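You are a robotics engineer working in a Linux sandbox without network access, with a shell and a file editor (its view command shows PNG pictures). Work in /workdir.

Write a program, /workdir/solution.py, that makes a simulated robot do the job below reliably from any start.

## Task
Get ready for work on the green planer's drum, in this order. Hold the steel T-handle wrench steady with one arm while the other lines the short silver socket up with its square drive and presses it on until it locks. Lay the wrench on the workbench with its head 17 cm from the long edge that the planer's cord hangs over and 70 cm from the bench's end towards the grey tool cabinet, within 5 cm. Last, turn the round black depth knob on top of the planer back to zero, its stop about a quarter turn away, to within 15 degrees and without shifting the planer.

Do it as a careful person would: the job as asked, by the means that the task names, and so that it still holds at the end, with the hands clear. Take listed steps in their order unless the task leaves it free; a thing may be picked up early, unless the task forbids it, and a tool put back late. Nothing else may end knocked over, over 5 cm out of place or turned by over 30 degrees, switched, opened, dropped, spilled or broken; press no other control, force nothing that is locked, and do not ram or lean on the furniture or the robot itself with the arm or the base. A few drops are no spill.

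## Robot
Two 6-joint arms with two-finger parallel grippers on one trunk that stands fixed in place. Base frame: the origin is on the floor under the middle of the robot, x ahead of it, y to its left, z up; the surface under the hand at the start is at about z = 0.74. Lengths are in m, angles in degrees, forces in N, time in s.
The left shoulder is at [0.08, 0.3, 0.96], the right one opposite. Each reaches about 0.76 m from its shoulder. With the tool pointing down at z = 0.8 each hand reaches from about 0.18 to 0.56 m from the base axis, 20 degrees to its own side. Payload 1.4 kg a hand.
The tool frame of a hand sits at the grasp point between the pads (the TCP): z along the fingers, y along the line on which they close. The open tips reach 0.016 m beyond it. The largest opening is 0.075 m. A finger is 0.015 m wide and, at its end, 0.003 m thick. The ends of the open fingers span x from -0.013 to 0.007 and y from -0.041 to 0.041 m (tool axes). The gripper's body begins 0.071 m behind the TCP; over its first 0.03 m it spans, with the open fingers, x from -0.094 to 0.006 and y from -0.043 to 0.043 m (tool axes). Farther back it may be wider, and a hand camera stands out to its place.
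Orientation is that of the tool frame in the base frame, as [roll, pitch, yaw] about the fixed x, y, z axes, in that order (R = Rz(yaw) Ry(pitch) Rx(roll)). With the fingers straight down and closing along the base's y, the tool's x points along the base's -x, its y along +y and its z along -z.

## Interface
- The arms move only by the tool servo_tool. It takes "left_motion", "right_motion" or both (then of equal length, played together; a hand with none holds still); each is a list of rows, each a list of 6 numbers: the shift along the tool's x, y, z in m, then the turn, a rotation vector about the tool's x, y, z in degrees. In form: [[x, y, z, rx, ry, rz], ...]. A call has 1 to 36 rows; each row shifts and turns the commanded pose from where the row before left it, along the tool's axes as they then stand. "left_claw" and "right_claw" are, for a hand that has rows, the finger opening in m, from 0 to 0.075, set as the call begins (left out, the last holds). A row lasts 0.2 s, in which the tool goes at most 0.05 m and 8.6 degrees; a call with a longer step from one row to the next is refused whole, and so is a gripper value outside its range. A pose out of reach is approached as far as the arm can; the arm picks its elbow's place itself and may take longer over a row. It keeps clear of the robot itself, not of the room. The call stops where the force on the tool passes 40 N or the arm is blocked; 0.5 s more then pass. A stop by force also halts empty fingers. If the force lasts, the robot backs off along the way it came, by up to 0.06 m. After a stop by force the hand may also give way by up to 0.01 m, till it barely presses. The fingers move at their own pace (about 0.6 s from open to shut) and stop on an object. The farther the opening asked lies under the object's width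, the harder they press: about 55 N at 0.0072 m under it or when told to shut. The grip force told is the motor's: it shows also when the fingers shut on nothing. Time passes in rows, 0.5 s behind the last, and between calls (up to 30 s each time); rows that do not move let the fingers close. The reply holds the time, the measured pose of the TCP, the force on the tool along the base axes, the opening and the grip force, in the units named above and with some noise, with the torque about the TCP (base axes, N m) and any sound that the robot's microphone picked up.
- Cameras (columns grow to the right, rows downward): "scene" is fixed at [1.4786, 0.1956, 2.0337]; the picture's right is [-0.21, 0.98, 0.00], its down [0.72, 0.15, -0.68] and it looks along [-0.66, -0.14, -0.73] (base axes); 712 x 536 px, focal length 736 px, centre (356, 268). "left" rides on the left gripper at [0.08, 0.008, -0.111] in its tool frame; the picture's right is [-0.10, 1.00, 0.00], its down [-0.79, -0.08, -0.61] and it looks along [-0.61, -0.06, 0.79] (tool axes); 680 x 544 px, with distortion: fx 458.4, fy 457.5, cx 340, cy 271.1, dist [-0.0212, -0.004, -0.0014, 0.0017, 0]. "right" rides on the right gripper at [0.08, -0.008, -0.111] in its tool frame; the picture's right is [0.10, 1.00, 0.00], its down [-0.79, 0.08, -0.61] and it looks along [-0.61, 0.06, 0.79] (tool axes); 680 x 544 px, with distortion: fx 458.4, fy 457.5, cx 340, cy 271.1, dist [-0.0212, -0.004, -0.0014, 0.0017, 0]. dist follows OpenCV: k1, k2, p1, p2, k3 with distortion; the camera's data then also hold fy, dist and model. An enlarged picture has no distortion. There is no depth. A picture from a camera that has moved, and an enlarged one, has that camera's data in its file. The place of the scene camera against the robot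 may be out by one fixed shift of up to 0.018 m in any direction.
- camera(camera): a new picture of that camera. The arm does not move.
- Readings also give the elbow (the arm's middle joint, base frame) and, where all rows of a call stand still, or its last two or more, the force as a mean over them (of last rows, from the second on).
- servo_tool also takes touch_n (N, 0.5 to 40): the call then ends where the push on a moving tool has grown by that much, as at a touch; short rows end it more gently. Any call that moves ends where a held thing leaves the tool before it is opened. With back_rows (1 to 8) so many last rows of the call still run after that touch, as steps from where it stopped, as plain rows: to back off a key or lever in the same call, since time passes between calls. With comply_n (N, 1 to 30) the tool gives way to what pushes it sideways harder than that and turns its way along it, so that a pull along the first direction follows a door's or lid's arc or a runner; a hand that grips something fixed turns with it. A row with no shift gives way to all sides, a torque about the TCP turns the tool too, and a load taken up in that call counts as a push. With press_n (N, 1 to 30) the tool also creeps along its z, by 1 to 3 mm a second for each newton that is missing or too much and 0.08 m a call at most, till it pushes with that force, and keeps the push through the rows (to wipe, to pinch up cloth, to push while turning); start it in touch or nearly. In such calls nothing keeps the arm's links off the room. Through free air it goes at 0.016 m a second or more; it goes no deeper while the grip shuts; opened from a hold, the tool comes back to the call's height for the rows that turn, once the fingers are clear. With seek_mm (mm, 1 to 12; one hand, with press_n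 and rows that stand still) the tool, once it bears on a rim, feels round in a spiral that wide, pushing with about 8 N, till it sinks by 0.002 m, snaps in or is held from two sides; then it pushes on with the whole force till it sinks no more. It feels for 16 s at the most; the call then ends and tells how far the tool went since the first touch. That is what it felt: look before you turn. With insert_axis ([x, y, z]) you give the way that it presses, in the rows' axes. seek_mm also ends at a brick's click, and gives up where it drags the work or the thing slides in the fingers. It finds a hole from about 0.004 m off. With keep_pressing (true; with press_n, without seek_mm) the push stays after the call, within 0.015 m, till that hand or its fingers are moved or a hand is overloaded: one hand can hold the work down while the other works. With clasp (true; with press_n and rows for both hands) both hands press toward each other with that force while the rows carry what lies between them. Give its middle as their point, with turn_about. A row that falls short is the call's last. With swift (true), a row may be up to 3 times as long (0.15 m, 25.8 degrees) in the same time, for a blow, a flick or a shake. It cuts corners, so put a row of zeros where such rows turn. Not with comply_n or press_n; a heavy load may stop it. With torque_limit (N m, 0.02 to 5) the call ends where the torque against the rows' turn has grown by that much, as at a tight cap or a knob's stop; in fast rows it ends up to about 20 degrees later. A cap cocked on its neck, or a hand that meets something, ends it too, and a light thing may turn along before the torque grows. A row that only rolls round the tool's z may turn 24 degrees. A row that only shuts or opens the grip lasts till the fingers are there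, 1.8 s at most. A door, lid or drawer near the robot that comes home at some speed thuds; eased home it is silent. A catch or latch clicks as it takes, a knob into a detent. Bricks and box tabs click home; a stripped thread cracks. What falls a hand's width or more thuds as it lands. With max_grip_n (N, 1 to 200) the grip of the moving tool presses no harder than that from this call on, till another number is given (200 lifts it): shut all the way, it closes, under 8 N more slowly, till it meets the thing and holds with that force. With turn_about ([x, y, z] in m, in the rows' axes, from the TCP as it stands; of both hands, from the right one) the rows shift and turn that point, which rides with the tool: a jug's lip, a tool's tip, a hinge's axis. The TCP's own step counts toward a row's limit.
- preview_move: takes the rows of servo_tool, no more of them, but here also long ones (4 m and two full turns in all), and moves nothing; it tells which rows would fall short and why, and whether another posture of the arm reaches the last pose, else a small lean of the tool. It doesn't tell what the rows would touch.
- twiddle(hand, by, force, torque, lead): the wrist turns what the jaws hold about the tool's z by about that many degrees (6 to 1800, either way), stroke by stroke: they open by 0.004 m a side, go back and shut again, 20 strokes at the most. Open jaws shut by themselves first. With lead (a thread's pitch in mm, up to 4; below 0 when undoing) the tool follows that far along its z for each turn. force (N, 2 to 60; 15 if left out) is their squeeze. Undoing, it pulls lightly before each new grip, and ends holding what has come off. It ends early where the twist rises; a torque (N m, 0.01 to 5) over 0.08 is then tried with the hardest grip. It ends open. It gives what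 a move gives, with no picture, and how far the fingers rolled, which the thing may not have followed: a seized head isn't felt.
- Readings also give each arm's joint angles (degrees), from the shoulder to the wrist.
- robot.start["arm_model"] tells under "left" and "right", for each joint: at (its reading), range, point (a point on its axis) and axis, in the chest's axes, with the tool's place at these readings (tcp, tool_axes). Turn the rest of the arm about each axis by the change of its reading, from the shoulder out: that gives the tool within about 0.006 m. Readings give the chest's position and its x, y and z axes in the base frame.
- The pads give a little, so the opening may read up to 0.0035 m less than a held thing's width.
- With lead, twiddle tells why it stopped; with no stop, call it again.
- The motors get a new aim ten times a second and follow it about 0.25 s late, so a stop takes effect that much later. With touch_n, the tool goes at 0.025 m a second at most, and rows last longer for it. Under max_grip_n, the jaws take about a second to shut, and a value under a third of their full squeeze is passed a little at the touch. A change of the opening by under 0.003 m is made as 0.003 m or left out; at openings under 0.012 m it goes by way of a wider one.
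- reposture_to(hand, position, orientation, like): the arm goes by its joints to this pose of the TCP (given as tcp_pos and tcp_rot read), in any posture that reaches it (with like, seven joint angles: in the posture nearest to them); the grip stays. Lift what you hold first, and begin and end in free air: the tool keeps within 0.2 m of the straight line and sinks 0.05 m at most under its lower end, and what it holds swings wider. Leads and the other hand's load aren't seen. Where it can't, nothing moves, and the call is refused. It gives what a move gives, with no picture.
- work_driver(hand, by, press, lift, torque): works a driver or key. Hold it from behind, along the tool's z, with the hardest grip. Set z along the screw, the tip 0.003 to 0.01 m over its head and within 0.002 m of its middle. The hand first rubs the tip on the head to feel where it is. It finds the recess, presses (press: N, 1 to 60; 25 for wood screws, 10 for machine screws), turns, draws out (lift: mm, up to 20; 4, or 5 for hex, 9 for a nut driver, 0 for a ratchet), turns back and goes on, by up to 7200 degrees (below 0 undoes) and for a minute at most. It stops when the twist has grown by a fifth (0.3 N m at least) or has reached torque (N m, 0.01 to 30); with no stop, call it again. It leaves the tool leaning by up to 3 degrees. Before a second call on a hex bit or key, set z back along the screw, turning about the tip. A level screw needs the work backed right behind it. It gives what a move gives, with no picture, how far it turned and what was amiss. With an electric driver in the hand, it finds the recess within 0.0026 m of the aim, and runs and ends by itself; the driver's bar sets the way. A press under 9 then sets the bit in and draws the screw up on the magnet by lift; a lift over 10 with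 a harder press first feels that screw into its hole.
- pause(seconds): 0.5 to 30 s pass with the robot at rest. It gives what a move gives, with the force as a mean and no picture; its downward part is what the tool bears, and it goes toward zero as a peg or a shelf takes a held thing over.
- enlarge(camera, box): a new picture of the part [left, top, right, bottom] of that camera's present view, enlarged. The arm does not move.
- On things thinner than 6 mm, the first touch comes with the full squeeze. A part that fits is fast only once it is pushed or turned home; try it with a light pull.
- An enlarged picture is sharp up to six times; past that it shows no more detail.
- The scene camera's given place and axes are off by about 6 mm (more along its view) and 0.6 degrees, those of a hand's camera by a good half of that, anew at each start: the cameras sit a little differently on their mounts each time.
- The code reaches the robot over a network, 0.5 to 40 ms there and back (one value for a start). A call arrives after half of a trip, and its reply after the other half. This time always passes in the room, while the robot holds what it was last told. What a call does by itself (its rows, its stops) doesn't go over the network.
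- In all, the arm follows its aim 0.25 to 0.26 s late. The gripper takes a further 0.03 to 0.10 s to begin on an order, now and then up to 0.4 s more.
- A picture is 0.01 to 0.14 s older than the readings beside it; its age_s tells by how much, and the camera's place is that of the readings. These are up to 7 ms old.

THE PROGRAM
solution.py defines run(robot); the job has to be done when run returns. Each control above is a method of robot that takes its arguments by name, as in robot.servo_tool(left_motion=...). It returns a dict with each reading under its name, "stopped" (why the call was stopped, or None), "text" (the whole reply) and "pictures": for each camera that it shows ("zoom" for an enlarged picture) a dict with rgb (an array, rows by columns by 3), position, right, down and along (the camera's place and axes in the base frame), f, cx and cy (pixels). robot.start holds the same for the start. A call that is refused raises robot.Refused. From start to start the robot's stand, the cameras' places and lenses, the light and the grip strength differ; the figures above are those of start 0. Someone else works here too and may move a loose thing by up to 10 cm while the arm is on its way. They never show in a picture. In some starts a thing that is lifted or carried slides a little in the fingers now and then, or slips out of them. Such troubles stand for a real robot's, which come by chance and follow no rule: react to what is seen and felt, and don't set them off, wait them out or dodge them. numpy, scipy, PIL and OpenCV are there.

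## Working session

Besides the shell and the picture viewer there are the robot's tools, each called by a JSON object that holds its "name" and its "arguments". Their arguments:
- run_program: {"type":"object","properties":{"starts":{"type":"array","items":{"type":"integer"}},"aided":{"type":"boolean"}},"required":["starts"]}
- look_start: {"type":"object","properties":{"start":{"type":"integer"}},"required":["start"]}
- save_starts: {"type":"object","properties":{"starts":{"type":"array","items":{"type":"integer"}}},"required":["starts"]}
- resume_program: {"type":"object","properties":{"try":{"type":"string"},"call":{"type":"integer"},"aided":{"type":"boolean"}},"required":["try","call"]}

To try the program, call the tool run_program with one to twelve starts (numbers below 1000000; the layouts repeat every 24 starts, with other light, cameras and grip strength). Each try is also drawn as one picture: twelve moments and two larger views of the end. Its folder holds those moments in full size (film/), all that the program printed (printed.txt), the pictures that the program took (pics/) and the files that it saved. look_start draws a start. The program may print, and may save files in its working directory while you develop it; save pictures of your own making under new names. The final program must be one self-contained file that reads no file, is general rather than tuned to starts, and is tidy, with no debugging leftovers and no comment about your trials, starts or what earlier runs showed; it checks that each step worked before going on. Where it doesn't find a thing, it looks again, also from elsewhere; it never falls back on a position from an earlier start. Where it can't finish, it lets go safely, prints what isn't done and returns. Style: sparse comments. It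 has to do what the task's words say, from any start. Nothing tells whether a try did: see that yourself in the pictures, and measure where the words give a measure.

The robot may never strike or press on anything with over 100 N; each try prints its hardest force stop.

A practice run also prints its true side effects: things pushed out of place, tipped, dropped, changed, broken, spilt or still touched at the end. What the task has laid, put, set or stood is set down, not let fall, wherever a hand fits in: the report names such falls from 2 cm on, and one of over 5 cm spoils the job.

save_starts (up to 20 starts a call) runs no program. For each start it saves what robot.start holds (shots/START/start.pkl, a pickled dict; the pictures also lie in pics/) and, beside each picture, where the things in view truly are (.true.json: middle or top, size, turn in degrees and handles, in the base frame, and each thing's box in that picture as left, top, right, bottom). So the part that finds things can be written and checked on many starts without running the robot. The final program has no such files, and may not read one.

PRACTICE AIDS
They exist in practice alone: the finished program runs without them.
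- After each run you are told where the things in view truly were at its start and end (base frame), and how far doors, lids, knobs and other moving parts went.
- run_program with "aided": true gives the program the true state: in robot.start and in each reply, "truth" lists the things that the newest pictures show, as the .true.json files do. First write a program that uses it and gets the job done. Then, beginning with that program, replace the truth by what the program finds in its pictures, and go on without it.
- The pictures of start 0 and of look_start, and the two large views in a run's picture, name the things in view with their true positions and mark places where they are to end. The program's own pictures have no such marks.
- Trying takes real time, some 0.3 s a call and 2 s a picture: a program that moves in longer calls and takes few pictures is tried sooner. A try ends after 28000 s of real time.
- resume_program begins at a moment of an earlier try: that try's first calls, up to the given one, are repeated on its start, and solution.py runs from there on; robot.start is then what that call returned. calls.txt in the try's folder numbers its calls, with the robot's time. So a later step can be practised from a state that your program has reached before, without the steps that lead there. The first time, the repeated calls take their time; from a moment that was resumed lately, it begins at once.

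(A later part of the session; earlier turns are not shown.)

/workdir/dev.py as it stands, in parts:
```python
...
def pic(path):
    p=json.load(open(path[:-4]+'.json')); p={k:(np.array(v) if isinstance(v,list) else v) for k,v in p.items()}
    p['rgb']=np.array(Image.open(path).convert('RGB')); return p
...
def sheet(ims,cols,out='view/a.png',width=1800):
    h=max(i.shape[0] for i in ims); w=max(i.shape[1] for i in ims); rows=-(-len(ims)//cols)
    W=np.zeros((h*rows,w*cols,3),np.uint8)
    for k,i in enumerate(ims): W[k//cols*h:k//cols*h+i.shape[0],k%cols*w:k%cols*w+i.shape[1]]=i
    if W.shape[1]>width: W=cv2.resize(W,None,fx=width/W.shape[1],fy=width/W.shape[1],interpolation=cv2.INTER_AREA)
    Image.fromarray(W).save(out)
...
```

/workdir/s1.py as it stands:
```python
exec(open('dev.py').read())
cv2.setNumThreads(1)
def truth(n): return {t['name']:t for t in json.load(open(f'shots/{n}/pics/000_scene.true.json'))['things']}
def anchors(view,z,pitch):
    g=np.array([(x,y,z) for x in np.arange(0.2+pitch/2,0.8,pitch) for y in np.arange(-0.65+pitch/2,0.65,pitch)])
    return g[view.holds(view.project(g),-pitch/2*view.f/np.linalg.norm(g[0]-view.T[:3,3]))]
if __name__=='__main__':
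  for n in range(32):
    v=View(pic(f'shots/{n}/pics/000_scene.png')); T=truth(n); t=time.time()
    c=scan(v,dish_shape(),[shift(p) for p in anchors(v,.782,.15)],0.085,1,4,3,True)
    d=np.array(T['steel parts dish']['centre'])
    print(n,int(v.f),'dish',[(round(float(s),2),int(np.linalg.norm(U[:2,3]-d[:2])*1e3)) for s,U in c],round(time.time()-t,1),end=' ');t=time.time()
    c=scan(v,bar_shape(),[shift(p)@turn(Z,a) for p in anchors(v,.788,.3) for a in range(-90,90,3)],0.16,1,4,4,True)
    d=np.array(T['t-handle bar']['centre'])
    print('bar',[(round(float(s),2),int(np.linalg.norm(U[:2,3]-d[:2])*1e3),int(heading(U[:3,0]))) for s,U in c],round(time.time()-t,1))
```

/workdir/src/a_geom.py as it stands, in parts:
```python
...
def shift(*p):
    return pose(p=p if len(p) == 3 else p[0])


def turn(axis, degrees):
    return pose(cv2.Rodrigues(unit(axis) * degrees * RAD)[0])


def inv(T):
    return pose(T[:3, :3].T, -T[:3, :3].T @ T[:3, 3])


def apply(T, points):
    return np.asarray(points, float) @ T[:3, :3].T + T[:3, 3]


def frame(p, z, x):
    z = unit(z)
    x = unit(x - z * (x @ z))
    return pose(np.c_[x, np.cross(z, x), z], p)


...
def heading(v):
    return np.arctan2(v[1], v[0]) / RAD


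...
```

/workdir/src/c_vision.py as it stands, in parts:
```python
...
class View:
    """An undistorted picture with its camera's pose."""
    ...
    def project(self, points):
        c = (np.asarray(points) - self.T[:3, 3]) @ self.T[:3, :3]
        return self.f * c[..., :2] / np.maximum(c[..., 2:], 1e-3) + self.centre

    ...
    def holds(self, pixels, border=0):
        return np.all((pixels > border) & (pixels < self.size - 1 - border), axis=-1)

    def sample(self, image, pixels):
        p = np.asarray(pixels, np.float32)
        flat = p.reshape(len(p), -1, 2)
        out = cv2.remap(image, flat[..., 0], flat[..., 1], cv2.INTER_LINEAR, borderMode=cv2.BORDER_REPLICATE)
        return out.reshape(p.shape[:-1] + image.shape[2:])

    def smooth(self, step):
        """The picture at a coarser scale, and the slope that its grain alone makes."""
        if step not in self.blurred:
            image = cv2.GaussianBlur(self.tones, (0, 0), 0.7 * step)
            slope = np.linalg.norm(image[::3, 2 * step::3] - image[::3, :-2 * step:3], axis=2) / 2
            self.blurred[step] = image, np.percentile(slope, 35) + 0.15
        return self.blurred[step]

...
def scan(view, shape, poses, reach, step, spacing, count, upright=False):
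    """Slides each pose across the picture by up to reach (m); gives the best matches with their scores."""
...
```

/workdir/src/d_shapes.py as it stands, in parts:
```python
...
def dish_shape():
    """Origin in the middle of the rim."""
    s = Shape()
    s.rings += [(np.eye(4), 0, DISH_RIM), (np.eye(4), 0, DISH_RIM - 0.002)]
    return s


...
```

View /workdir/view/a.png

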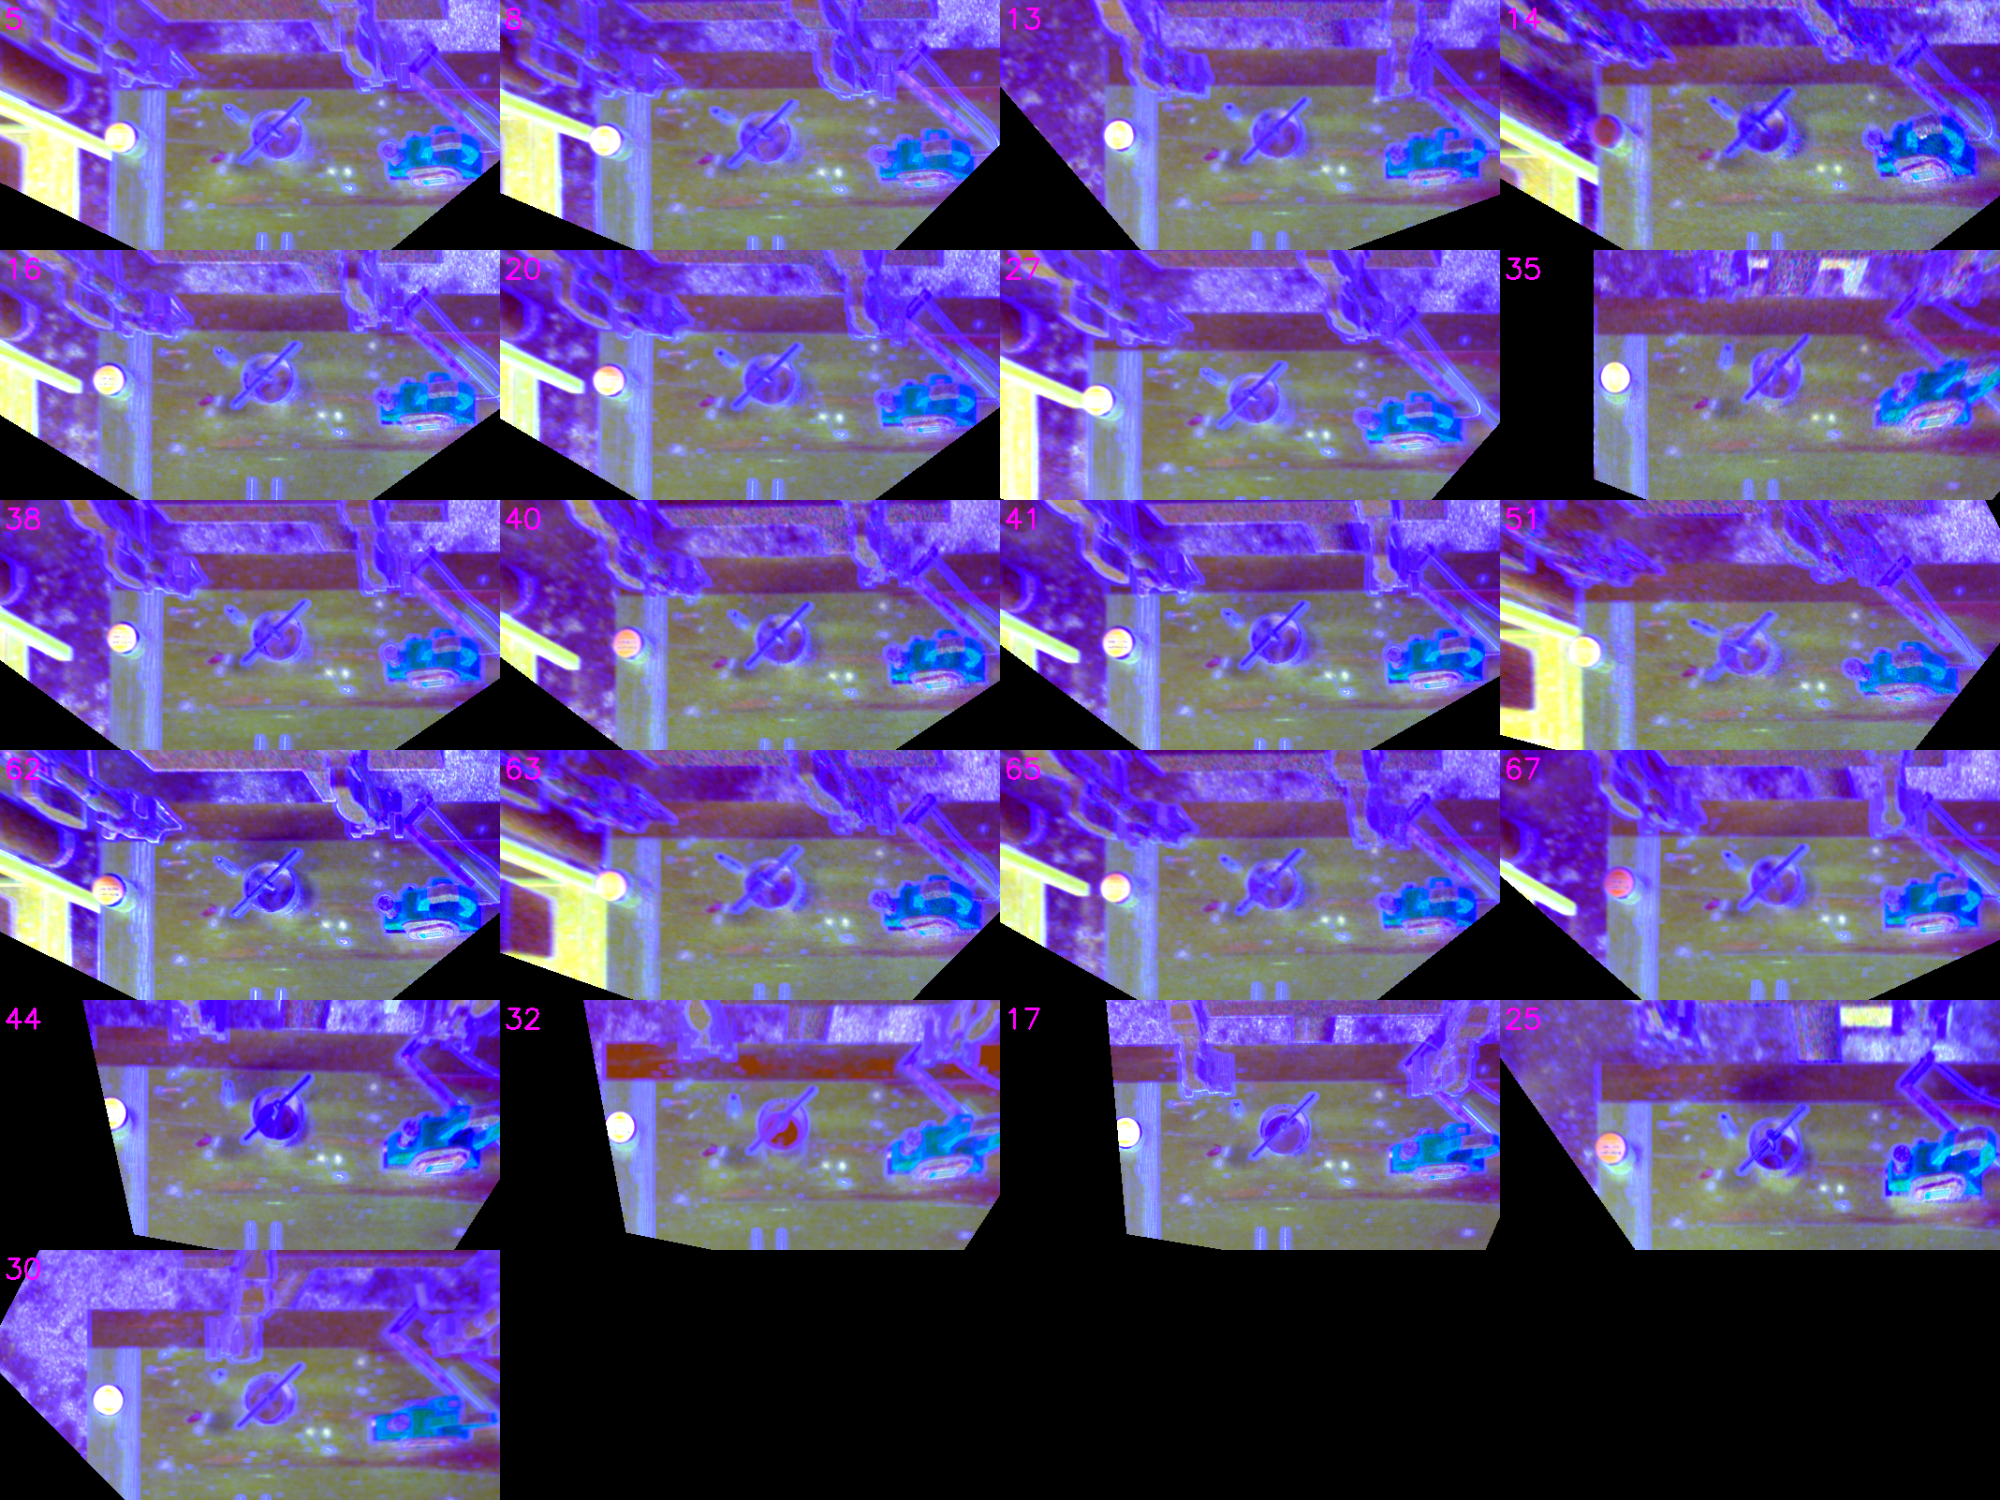

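```bash
cd /workdir; export OMP_NUM_THREADS=1 OPENBLAS_NUM_THREADS=1; cat > src/e_bench.py <<'E'


# ---------------------------------------------------------------- the bench and the dial

CELL = 0.003


def from_above(view, T, xs, ys):
    """The picture's tones on a grid in the plane z = 0 of frame T, and where that is in view."""
    pixels = view.project(apply(T, np.stack(np.broadcast_arrays(xs[:, None], ys, 0), -1)))
    return view.sample(view.smooth(1)[0], pixels), view.holds(pixels, 2)


def row_mean(values, seen, least=20):
    count = seen.sum(1)
    return np.where(count >= least, (values * seen).sum(1) / np.maximum(count, 1), np.nan)


def rise(share, cells):
    """Mean share after each cell less the mean before it; zero where either is out of view."""
    mean = np.convolve(share, np.ones(cells) / cells, "valid")
    return np.nan_to_num(np.r_[np.zeros(cells), mean[cells:] - mean[:-cells], np.zeros(cells - 1)])


def long_edge(view):
    """A frame on the bench's near edge, x into the top, where the speckled floor gives way to plain wood."""
    xs, ys, found = np.arange(0.05, 0.6, CELL), np.arange(-0.6, 0.6, CELL), []
    for yaw in np.arange(-10, 10.1, 0.4):
        T = shift(0, 0, BENCH) @ turn(Z, yaw)
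        tones, seen = from_above(view, T, xs, ys)
        tone = tones[..., 0]
        rough = np.sqrt(cv2.blur((tone - cv2.blur(tone, (7, 1))) ** 2, (9, 1))) / tone
        plain = (rough < 2 * np.percentile(rough[seen], 25)) & (tone > 0.75 * np.median(tone[seen]))
        step = rise(row_mean(plain, seen), 15)
        slope = gaussian_filter1d(tone, 1, axis=0, order=1)
        line = np.nan_to_num(row_mean(np.tanh(slope / 3), seen))
        near = slice(max(step.argmax() - 8, 0), step.argmax() + 4)
        i = near.start + line[near].argmax()
        found.append((step.max() * line[i], T @ shift(xs[i], 0, 0)))
    return max(found, key=lambda f: f[0])


def bench_end(view, edge):
    """Where along the near edge the wood's colour ends to the right, and how clearly."""
    ys, xs = np.arange(-1.1, 0.1, CELL), np.arange(0.13, 0.55, CELL)
    tones, seen = from_above(view, edge @ turn(Z, 90), ys, -xs)
    colour = tones[..., 1:] / tones[..., :1]
    wood = np.median(colour[seen & (ys > -0.5)[:, None]], axis=0)
    share = row_mean(np.exp(-(np.linalg.norm(colour - wood, axis=2) / 0.03) ** 4), seen)
    step = rise(share, 8)
    return step.max(), ys[step.argmax()], step
E
cat > s3.py <<'E'
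exec(open('s1.py').read().split("if __name__")[0])
for n in range(72):
    v=View(pic(f'shots/{n}/pics/000_scene.png')); T=truth(n); t=time.time()
    d=np.array(T['steel parts dish']['centre']); x0,y0=d[0]-.3,d[1]-.57
    c=scan(v,dish_shape(),[shift(p) for p in anchors(v,.782,.15)],0.085,1,4,3,True); off=(c[0][1][:2,3]-d[:2])*1e3
    s,E=long_edge(v)
    r=bench_end(v,E); sc2=r[2].copy(); i=sc2.argmax(); sc2[max(0,i-10):i+10]=0
    goal=apply(E,[.17,r[1]+.7,0]); e=((goal[:2]-[x0+.17,y0+.7])*1e3-off).round()
    print(n,'%.2f %.1f'%(s,heading(E[:3,0])),'end %.2f/%.2f'%(r[0],sc2.max()),e,'BAD' if abs(e).max()>30 else '','' if v.holds(v.project([x0+.2,y0-.025,BENCH])) else 'OUT',end=' | ' if n%2==0 else '\n')
E
python s3.py
```

```text
0 0.52 0.8 end 0.32/0.18 [  -1. -161.] BAD  | 1 0.37 -0.8 end 0.18/0.18 [  8. 112.] BAD 
2 0.42 -0.8 end 0.20/0.19 [  -2. -205.] BAD  | 3 0.42 -0.8 end 0.36/0.15 [  -1. -306.] BAD 
4 0.48 0.0 end 0.26/0.18 [ -7. -80.] BAD  | 5 0.18 0.0 end 0.37/0.23 [ 10. -99.] BAD 
6 0.36 -0.8 end 0.33/0.31 [  -7. -337.] BAD  | 7 0.37 0.4 end 0.48/0.22 [ -1. -13.]  
8 0.24 0.4 end 0.37/0.30 [  -4. -126.] BAD  | 9 0.33 0.4 end 0.34/0.18 [-2. -7.]  
10 0.40 -0.4 end 0.27/0.23 [ -1. -20.]   | 11 0.45 0.4 end 0.20/0.14 [-13. 109.] BAD OUT
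12 0.20 2.0 end 0.40/0.17 [  15. -130.] BAD  | 13 0.27 -0.4 end 0.19/0.18 [ -6. -79.] BAD 
14 0.19 2.8 end 0.52/0.16 [ 11. -24.]   | 15 0.30 -0.4 end 0.62/0.19 [   0. -125.] BAD 
16 0.14 -0.4 end 0.52/0.13 [   4. -197.] BAD  | 17 0.35 0.4 end 0.14/0.09 [  5. 110.] BAD OUT
18 0.50 0.4 end 0.35/0.23 [ -0. -12.]   | 19 0.28 -1.2 end 0.19/0.16 [  13. -139.] BAD 
20 0.24 -0.8 end 0.30/0.19 [  -0. -197.] BAD  | 21 0.46 0.4 end 0.16/0.14 [ -1. 110.] BAD 
22 0.41 -1.2 end 0.61/0.11 [ -8. -10.]   | 23 0.19 1.6 end 0.17/0.15 [  14. -131.] BAD 
24 0.65 1.2 end 0.63/0.14 [ 2. 10.]   | 25 0.74 0.0 end 0.17/0.13 [-9. 75.] BAD 
26 0.31 0.0 end 0.17/0.11 [-8. 99.] BAD OUT | 27 0.28 0.4 end 0.40/0.16 [   1. -162.] BAD 
28 0.31 0.8 end 0.53/0.23 [-5.  8.]   | 29 0.33 0.0 end 0.27/0.20 [   0. -266.] BAD 
30 0.36 0.0 end 0.16/0.15 [  -2. -160.] BAD  | 31 0.26 0.0 end 0.41/0.13 [  -4. -212.] BAD 
32 0.27 0.0 end 0.19/0.08 [-10. 100.] BAD OUT | 33 0.75 0.4 end 0.53/0.20 [3. 2.]  
34 0.25 1.2 end 0.48/0.21 [  5. -19.]   | 35 0.50 0.0 end 0.18/0.07 [ -3. 113.] BAD 
36 0.30 -1.6 end 0.27/0.13 [19. 94.] BAD OUT | 37 0.22 1.6 end 0.31/0.19 [ 10. -14.]  
38 0.20 2.0 end 0.23/0.22 [  22. -153.] BAD  | 39 0.28 0.4 end 0.20/0.13 [ -2. 100.] BAD 
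40 0.13 1.6 end 0.31/0.22 [8. 1.]   | 41 0.19 2.4 end 0.31/0.30 [  16. -126.] BAD 
42 0.41 1.2 end 0.41/0.19 [ 3. -5.]   | 43 0.29 0.0 end 0.29/0.24 [ -3. -11.]  
44 0.47 -1.6 end 0.24/0.19 [-10.  83.] BAD OUT | 45 0.30 2.4 end 0.18/0.13 [-1. 82.] BAD 
46 0.29 2.8 end 0.36/0.34 [ 19. -63.] BAD  | 47 0.24 1.6 end 0.21/0.17 [   1. -165.] BAD 
48 0.71 1.2 end 0.66/0.17 [4. 9.]   | 49 0.37 0.8 end 0.21/0.13 [  -2. -167.] BAD 
50 0.16 -0.4 end 0.17/0.10 [-9. 95.] BAD  | 51 0.23 2.0 end 0.60/0.13 [15. -7.]  
52 0.81 -0.4 end 0.12/0.12 [  -7. -124.] BAD  | 53 0.40 2.0 end 0.20/0.18 [  5. -54.] BAD 
54 0.41 -0.4 end 0.27/0.25 [   1. -217.] BAD  | 55 0.44 -0.4 end 0.29/0.19 [ 3. -8.]  
56 0.31 0.4 end 0.30/0.27 [-3. -3.]   | 57 0.73 -0.4 end 0.48/0.18 [-2. -9.]  
58 0.43 -0.4 end 0.17/0.16 [  3. 664.] BAD OUT | 59 0.44 0.8 end 0.40/0.17 [-7. -8.]  
60 0.24 2.4 end 0.23/0.23 [ 16. -14.]   | 61 0.43 -1.2 end 0.29/0.25 [-1. -8.]  
62 0.19 0.4 end 0.40/0.22 [ -3. -15.]   | 63 0.10 -2.0 end 0.25/0.14 [-95.   0.] BAD 
64 0.24 2.0 end 0.42/0.17 [  4. -21.]   | 65 0.17 0.4 end 0.26/0.24 [   9. -193.] BAD 
66 0.19 1.2 end 0.19/0.18 [ 13. -19.]   | 67 0.17 0.8 end 0.50/0.19 [15.  2.]  
68 0.43 -0.8 end 0.16/0.13 [  4. 113.] BAD  | 69 0.43 -1.6 end 0.63/0.10 [-14. -11.]  
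70 0.48 -0.8 end 0.15/0.15 [  5. 103.] BAD  | 71 0.29 2.0 end 0.15/0.14 [  10. -129.] BAD 
```

```bash
cd /workdir; export OMP_NUM_THREADS=1 OPENBLAS_NUM_THREADS=1; cat > s5.py <<'E'
exec(open('s1.py').read().split("if __name__")[0])
import warnings; warnings.simplefilter('ignore')
A=np.full((600,1000,3),255,np.uint8); B=A.copy(); C=A.copy(); D=A.copy()
rng=np.random.default_rng(0)
def plot(I,x,y,c):
    k=np.isfinite(y); cv2.polylines(I,[np.c_[x[k],y[k]].astype(np.int32)],False,c,1,cv2.LINE_AA)
for n in range(72):
    v=View(pic(f'shots/{n}/pics/000_scene.png')); T=truth(n)
    d=np.array(T['steel parts dish']['centre']); x0,y0=d[0]-.3,d[1]-.57
    c=scan(v,dish_shape(),[shift(p) for p in anchors(v,.782,.15)],0.085,1,4,3,True); off=(c[0][1][:2,3]-d[:2])
    E=shift(x0+off[0],y0+off[1],BENCH); col=tuple(rng.integers(0,200,3).tolist())
    ys,xs=np.arange(-.3,.7,CELL),np.arange(.13,.55,CELL)
    t,seen=from_above(v,E@turn(Z,90),ys,-xs); ch=t[...,1:]/t[...,:1]; ch[~seen]=np.nan
    ref=np.nanmedian(ch[ys>.2].reshape(-1,2),0)
    plot(A,(ys+.3)*1000,300-np.nanmedian(ch[...,1]-ref[1],1)*6000,col); plot(B,(ys+.3)*1000,300-np.nanmedian(ch[...,0]-ref[0],1)*6000,col)
    xs,ys=np.arange(-.15,.35,CELL),np.arange(.15,1.3,CELL)
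    t,seen=from_above(v,E,xs,ys); tone=t[...,0]
    rough=np.sqrt(cv2.blur((tone-cv2.blur(tone,(7,1)))**2,(9,1)))/tone; rough[~seen]=np.nan
    r=np.nanpercentile(rough,40,axis=1); plot(C,(xs+.15)*2000,400-np.log(r/np.median(r[xs>0]))*150,col)
    tone[~seen]=np.nan; r=np.nanmedian(tone,1); plot(D,(xs+.15)*2000,200-np.log(r/np.median(r[xs>0]))*800,col)
for I in (A,B,C,D): cv2.line(I,(300,0),(300,600),(255,0,0),1)
sheet([A,B,C,D],2,width=2000)
E
python s5.py
```

```text
(no output)
```

View /workdir/view/a.png

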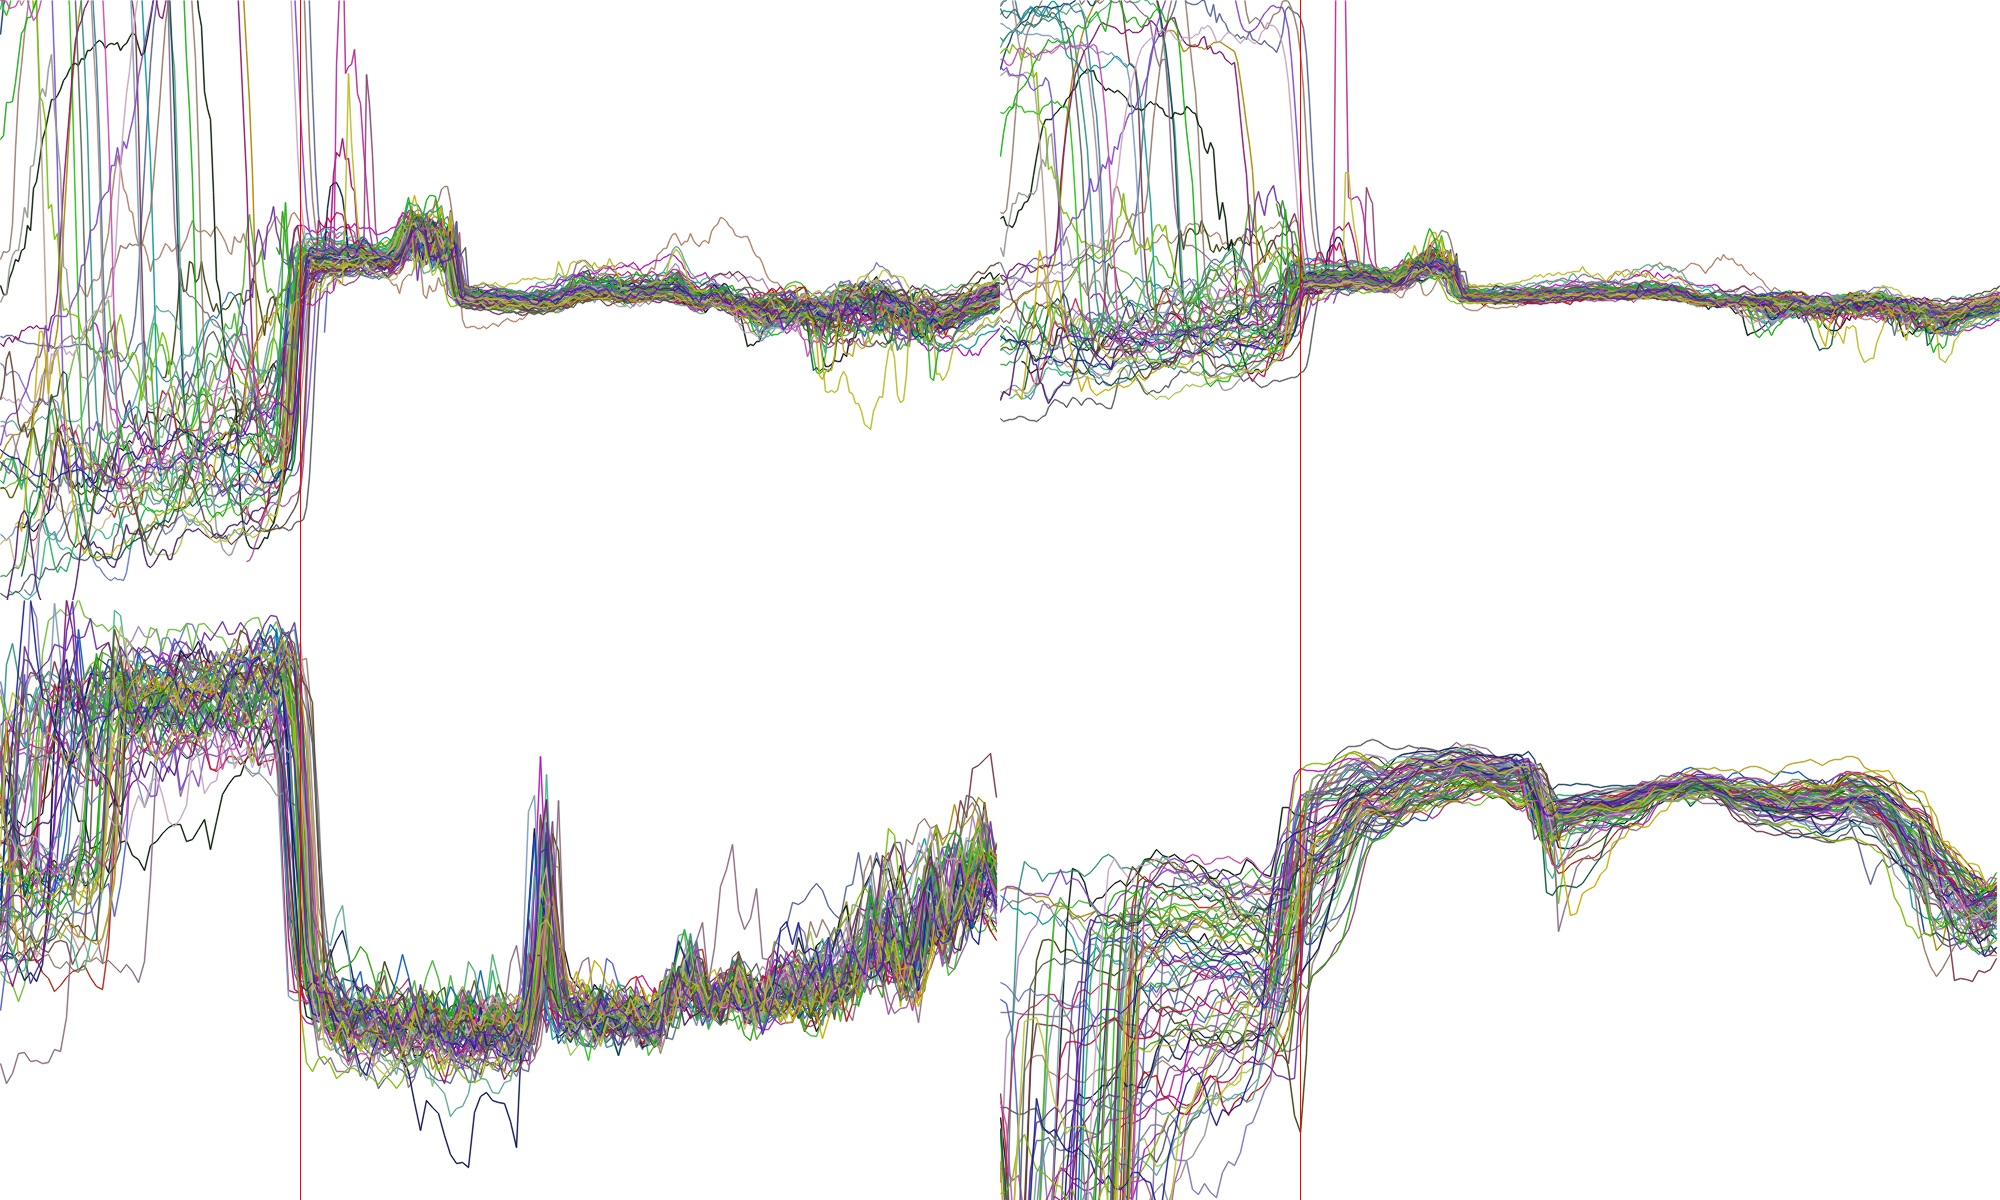

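```bash
cd /workdir; export OMP_NUM_THREADS=1 OPENBLAS_NUM_THREADS=1; cat > src/e_bench.py <<'E'


# ---------------------------------------------------------------- the bench and the dial

CELL = 0.003


def from_above(view, T, xs, ys):
    """The picture's tones on a grid in the plane z = 0 of frame T, and where that is in view."""
    pixels = view.project(apply(T, np.stack(np.broadcast_arrays(xs[:, None], ys, 0), -1)))
    return view.sample(view.smooth(1)[0], pixels), view.holds(pixels, 2)


def bench_border(view, T, xs, ys, by_colour):
    """The line across T's x axis where speckled floor gives way to plain wood: its clearness and its frame."""
    found = []
    for yaw in np.arange(-6, 6.1, 0.5) / (3 if by_colour else 1):
        tones, seen = from_above(view, T @ turn(Z, yaw), xs, ys)
        inner = seen & (xs > np.percentile(xs[seen.any(1)], 60))[:, None]
        tone = tones[..., 0]
        rough = np.log(cv2.blur((tone - cv2.blur(tone, (7, 1))) ** 2, (7, 1)) + 0.01) / 2
        odd = np.clip(rough - np.median(rough[inner]), 0, 1.5)
        if by_colour:
            colour = tones[..., 1:] / tones[..., :1]
            wood = (colour * inner[..., None]).sum(0) / np.maximum(inner.sum(0), 1)[:, None]
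            odd = np.clip(odd / 2 + (np.linalg.norm(colour - wood, axis=2) / 0.02) ** 2, 0, 1.5)
        count = seen.sum(1)
        profile = np.where(count >= 20, (odd * seen).sum(1) / np.maximum(count, 1), np.nan)
        mean = np.convolve(profile, np.ones(7) / 7, "valid")
        step = np.nan_to_num((mean[:-7] - mean[7:]) * (1.5 - mean[7:]))
        found.append((step.max(), T @ turn(Z, yaw) @ shift(xs[step.argmax() + 7] - CELL / 2, 0, 0), step))
    return max(found, key=lambda f: f[0])


def long_edge(view):
    return bench_border(view, shift(0, 0, BENCH), np.arange(0.05, 0.55, CELL), np.arange(-0.6, 0.6, CELL), False)


def bench_end(view, edge):
    return bench_border(view, edge @ turn(Z, 90), np.arange(-1.1, -0.2, CELL), -np.arange(0.01, 0.55, CELL), True)
E
cat > s3.py <<'E'
exec(open('s1.py').read().split("if __name__")[0])
def second(r):
    sc=r[2].copy(); i=sc.argmax(); sc[max(0,i-8):i+8]=0; return '%.2f/%.2f'%(r[0],sc.max())
for n in range(72):
    v=View(pic(f'shots/{n}/pics/000_scene.png')); T=truth(n); t=time.time()
    d=np.array(T['steel parts dish']['centre']); x0,y0=d[0]-.3,d[1]-.57
    c=scan(v,dish_shape(),[shift(p) for p in anchors(v,.782,.15)],0.085,1,4,3,True); off=(c[0][1][:2,3]-d[:2])*1e3
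    a=long_edge(v); E=a[1]
    r=bench_end(v,E)
    goal=apply(E,[.17,apply(inv(E)@r[1],[0,-.17,0])[1]+.7,0]); e=((goal[:2]-[x0+.17,y0+.7])*1e3-off).round()
    print(n,second(a),'%.1f'%heading(E[:3,0]),second(r),e,'BAD' if abs(e).max()>30 else '','' if v.holds(v.project([x0+.05,y0-.025,BENCH])) else 'OUT',end=' | ' if n%2==0 else '\n')
E
python s3.py
```

```text
0 0.78/0.20 1.0 0.90/0.22 [1. 3.]   | 1 0.55/0.33 -0.5 1.14/0.42 [8. 2.]  
2 0.91/0.18 -0.5 0.65/0.33 [ 2. -3.]   | 3 0.69/0.30 -1.0 0.46/0.36 [  7. 149.] BAD 
4 0.61/0.28 0.5 0.68/0.37 [  0. -10.]   | 5 0.58/0.25 0.0 0.52/0.24 [9. 3.]  
6 1.04/0.16 -0.5 0.54/0.37 [ -1. -16.]   | 7 0.54/0.32 0.0 0.72/0.66 [  0. -14.]  
8 0.72/0.17 0.5 0.59/0.34 [ -3. -14.]   | 9 0.61/0.34 0.0 0.65/0.56 [ -4. -10.]  
10 1.09/0.18 -0.5 0.52/0.52 [  2. 151.] BAD  | 11 0.67/0.21 0.5 0.54/0.45 [-8.  0.]  
12 0.62/0.22 0.5 0.69/0.25 [-3. -4.]   | 13 0.94/0.21 0.0 0.72/0.28 [ 2. -1.]  
14 0.51/0.33 0.5 0.55/0.47 [ -5. 151.] BAD  | 15 0.83/0.19 -0.5 0.69/0.30 [   2. -131.] BAD 
16 0.79/0.12 -0.5 0.42/0.29 [ 4. -8.]   | 17 0.91/0.17 0.5 0.59/0.20 [  3. 157.] BAD OUT
18 0.75/0.12 1.5 0.95/0.44 [  7. -11.]   | 19 0.74/0.29 0.0 0.40/0.32 [ 2. -4.]  
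20 0.75/0.28 -0.5 0.52/0.40 [  4. -10.]   | 21 0.81/0.26 0.5 1.20/0.43 [5. 3.]  
22 0.87/0.10 0.0 0.90/0.39 [  5. -13.]   | 23 0.73/0.22 0.0 0.40/0.14 [ -3. 158.] BAD 
24 1.07/0.15 1.0 0.75/0.57 [ 6. 13.]   | 25 1.14/0.24 0.0 0.40/0.18 [ -5. 146.] BAD 
26 0.76/0.24 0.0 0.59/0.48 [-6. -4.]  OUT | 27 0.68/0.34 0.0 0.53/0.45 [ 1. -4.]  
28 0.53/0.28 1.5 0.83/0.68 [ -2. 154.] BAD  | 29 0.78/0.18 0.0 0.60/0.32 [ 2. -4.]  
30 0.80/0.25 0.0 1.20/0.53 [-1. -2.]   | 31 0.66/0.33 0.0 0.52/0.49 [  1. 143.] BAD 
32 0.73/0.31 -0.5 1.01/0.35 [-5. -4.]   | 33 1.19/0.07 0.5 0.95/0.56 [7. 5.]  
34 0.65/0.29 0.0 0.87/0.33 [  1. -12.]   | 35 0.81/0.10 -1.0 0.50/0.14 [ 10. 158.] BAD 
36 0.79/0.20 -0.5 0.51/0.22 [  3. 154.] BAD OUT | 37 0.67/0.29 0.0 0.75/0.37 [ -3. -14.]  
38 0.65/0.24 0.0 0.65/0.26 [5. 5.]   | 39 0.67/0.19 0.5 1.22/0.35 [ 0. -2.]  
40 0.68/0.20 1.0 0.66/0.24 [1. 9.]   | 41 0.79/0.32 1.0 0.66/0.45 [ 1. -3.]  
42 0.95/0.09 0.5 0.72/0.30 [-1. -5.]   | 43 0.73/0.25 0.0 0.79/0.44 [ 2. -7.]  
44 0.69/0.29 -1.5 0.61/0.16 [ -7. 145.] BAD OUT | 45 0.72/0.23 0.0 0.68/0.49 [-10. -11.]  
46 0.57/0.38 0.0 0.69/0.57 [  0. 148.] BAD  | 47 0.62/0.26 0.0 0.47/0.35 [-11. -23.]  
48 1.06/0.12 1.5 0.81/0.49 [ 8. 13.]   | 49 0.70/0.32 1.0 0.53/0.34 [-3. -2.]  
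50 0.68/0.18 -0.5 0.39/0.27 [-8. -8.]   | 51 0.56/0.20 0.0 0.53/0.48 [ -0. 149.] BAD 
52 1.12/0.06 -0.5 0.57/0.51 [ -3. 140.] BAD  | 53 0.49/0.39 -0.5 0.42/0.19 [ 33. -12.] BAD 
54 0.70/0.27 0.0 0.79/0.40 [ 4. -5.]   | 55 0.89/0.23 0.0 1.32/0.49 [ 5. -7.]  
56 0.86/0.16 0.0 0.75/0.31 [2. 0.]   | 57 0.99/0.05 -0.5 0.73/0.53 [ 3. -6.]  
58 0.78/0.21 0.0 0.64/0.34 [-1. -6.]  OUT | 59 1.09/0.11 1.0 0.74/0.43 [-3. -5.]  
60 0.72/0.29 0.5 0.79/0.32 [ 2. -5.]   | 61 1.00/0.20 -1.0 0.49/0.31 [  4. 161.] BAD 
62 0.63/0.19 0.5 0.61/0.50 [ -0. 148.] BAD  | 63 0.44/0.32 0.0 0.63/0.27 [ 4. -7.]  
64 0.65/0.27 0.5 0.80/0.39 [-7. -7.]   | 65 0.66/0.20 0.5 0.58/0.39 [6. 5.]  
66 0.80/0.30 -0.5 0.52/0.23 [ -0. -13.]   | 67 0.69/0.17 0.0 0.92/0.25 [8. 6.]  
68 0.78/0.20 -0.5 1.08/0.56 [4. 1.]   | 69 1.06/0.10 -0.5 0.77/0.36 [ -0. -14.]  
70 0.71/0.25 -1.0 0.69/0.49 [ 9. -1.]   | 71 0.60/0.30 0.5 0.62/0.36 [-1. -2.]  
```

```bash
cd /workdir; export OMP_NUM_THREADS=1 OPENBLAS_NUM_THREADS=1; cat > s5.py <<'E'
exec(open('s1.py').read().split("if __name__")[0])
import warnings; warnings.simplefilter('ignore')
A=np.full((600,1000,3),255,np.uint8); B=A.copy(); C=A.copy(); D=A.copy()
rng=np.random.default_rng(0)
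def plot(I,x,y,c):
    k=np.isfinite(y); cv2.polylines(I,[np.c_[x[k],y[k]].astype(np.int32)],False,c,1,cv2.LINE_AA)
for n in range(72):
    v=View(pic(f'shots/{n}/pics/000_scene.png')); T=truth(n)
    d=np.array(T['steel parts dish']['centre']); x0,y0=d[0]-.3,d[1]-.57
    c=scan(v,dish_shape(),[shift(p) for p in anchors(v,.782,.15)],0.085,1,4,3,True); off=(c[0][1][:2,3]-d[:2])
    E=shift(x0+off[0],y0+off[1],BENCH); col=tuple(rng.integers(0,200,3).tolist())
    ys,xs=np.arange(-.3,.7,CELL),np.arange(.01,.55,CELL)
    t,seen=from_above(v,E@turn(Z,90),ys,-xs); ch=t[...,1:]/t[...,:1]; ch[~seen]=np.nan; tone=t[...,0]
    ref=np.nanmedian(ch[ys>.2],0)
    few=np.where(seen.sum(1)<20,np.nan,1)
    dist=np.linalg.norm(ch-ref,axis=2)
    plot(A,(ys+.3)*1000,550-np.nanpercentile(dist,50,axis=1)*10000*few,col)
    rough=np.log(np.sqrt(cv2.blur((tone-cv2.blur(tone,(15,1)))**2,(15,1)))); rough[~seen]=np.nan
    r=np.nanpercentile(rough,40,axis=1)*few; plot(B,(ys+.3)*1000,400-(r-np.nanmedian(r[ys>.2]))*150,col)
    odd=np.clip((dist-.012)/.008,0,1)
    plot(C,(ys+.3)*1000,550-np.nanmean(odd,1)*500*few,col)
    odd=np.maximum(odd,np.clip((rough-np.nanmedian(rough[ys>.2])-.5)/.5,0,1))
    plot(D,(ys+.3)*1000,550-np.nanmean(odd,1)*500*few,col)
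for I in (A,B,C,D): cv2.line(I,(300,0),(300,600),(255,0,0),1)
sheet([A,B,C,D],2,width=2000)
E
python s5.py
```

```text
(no output)
```

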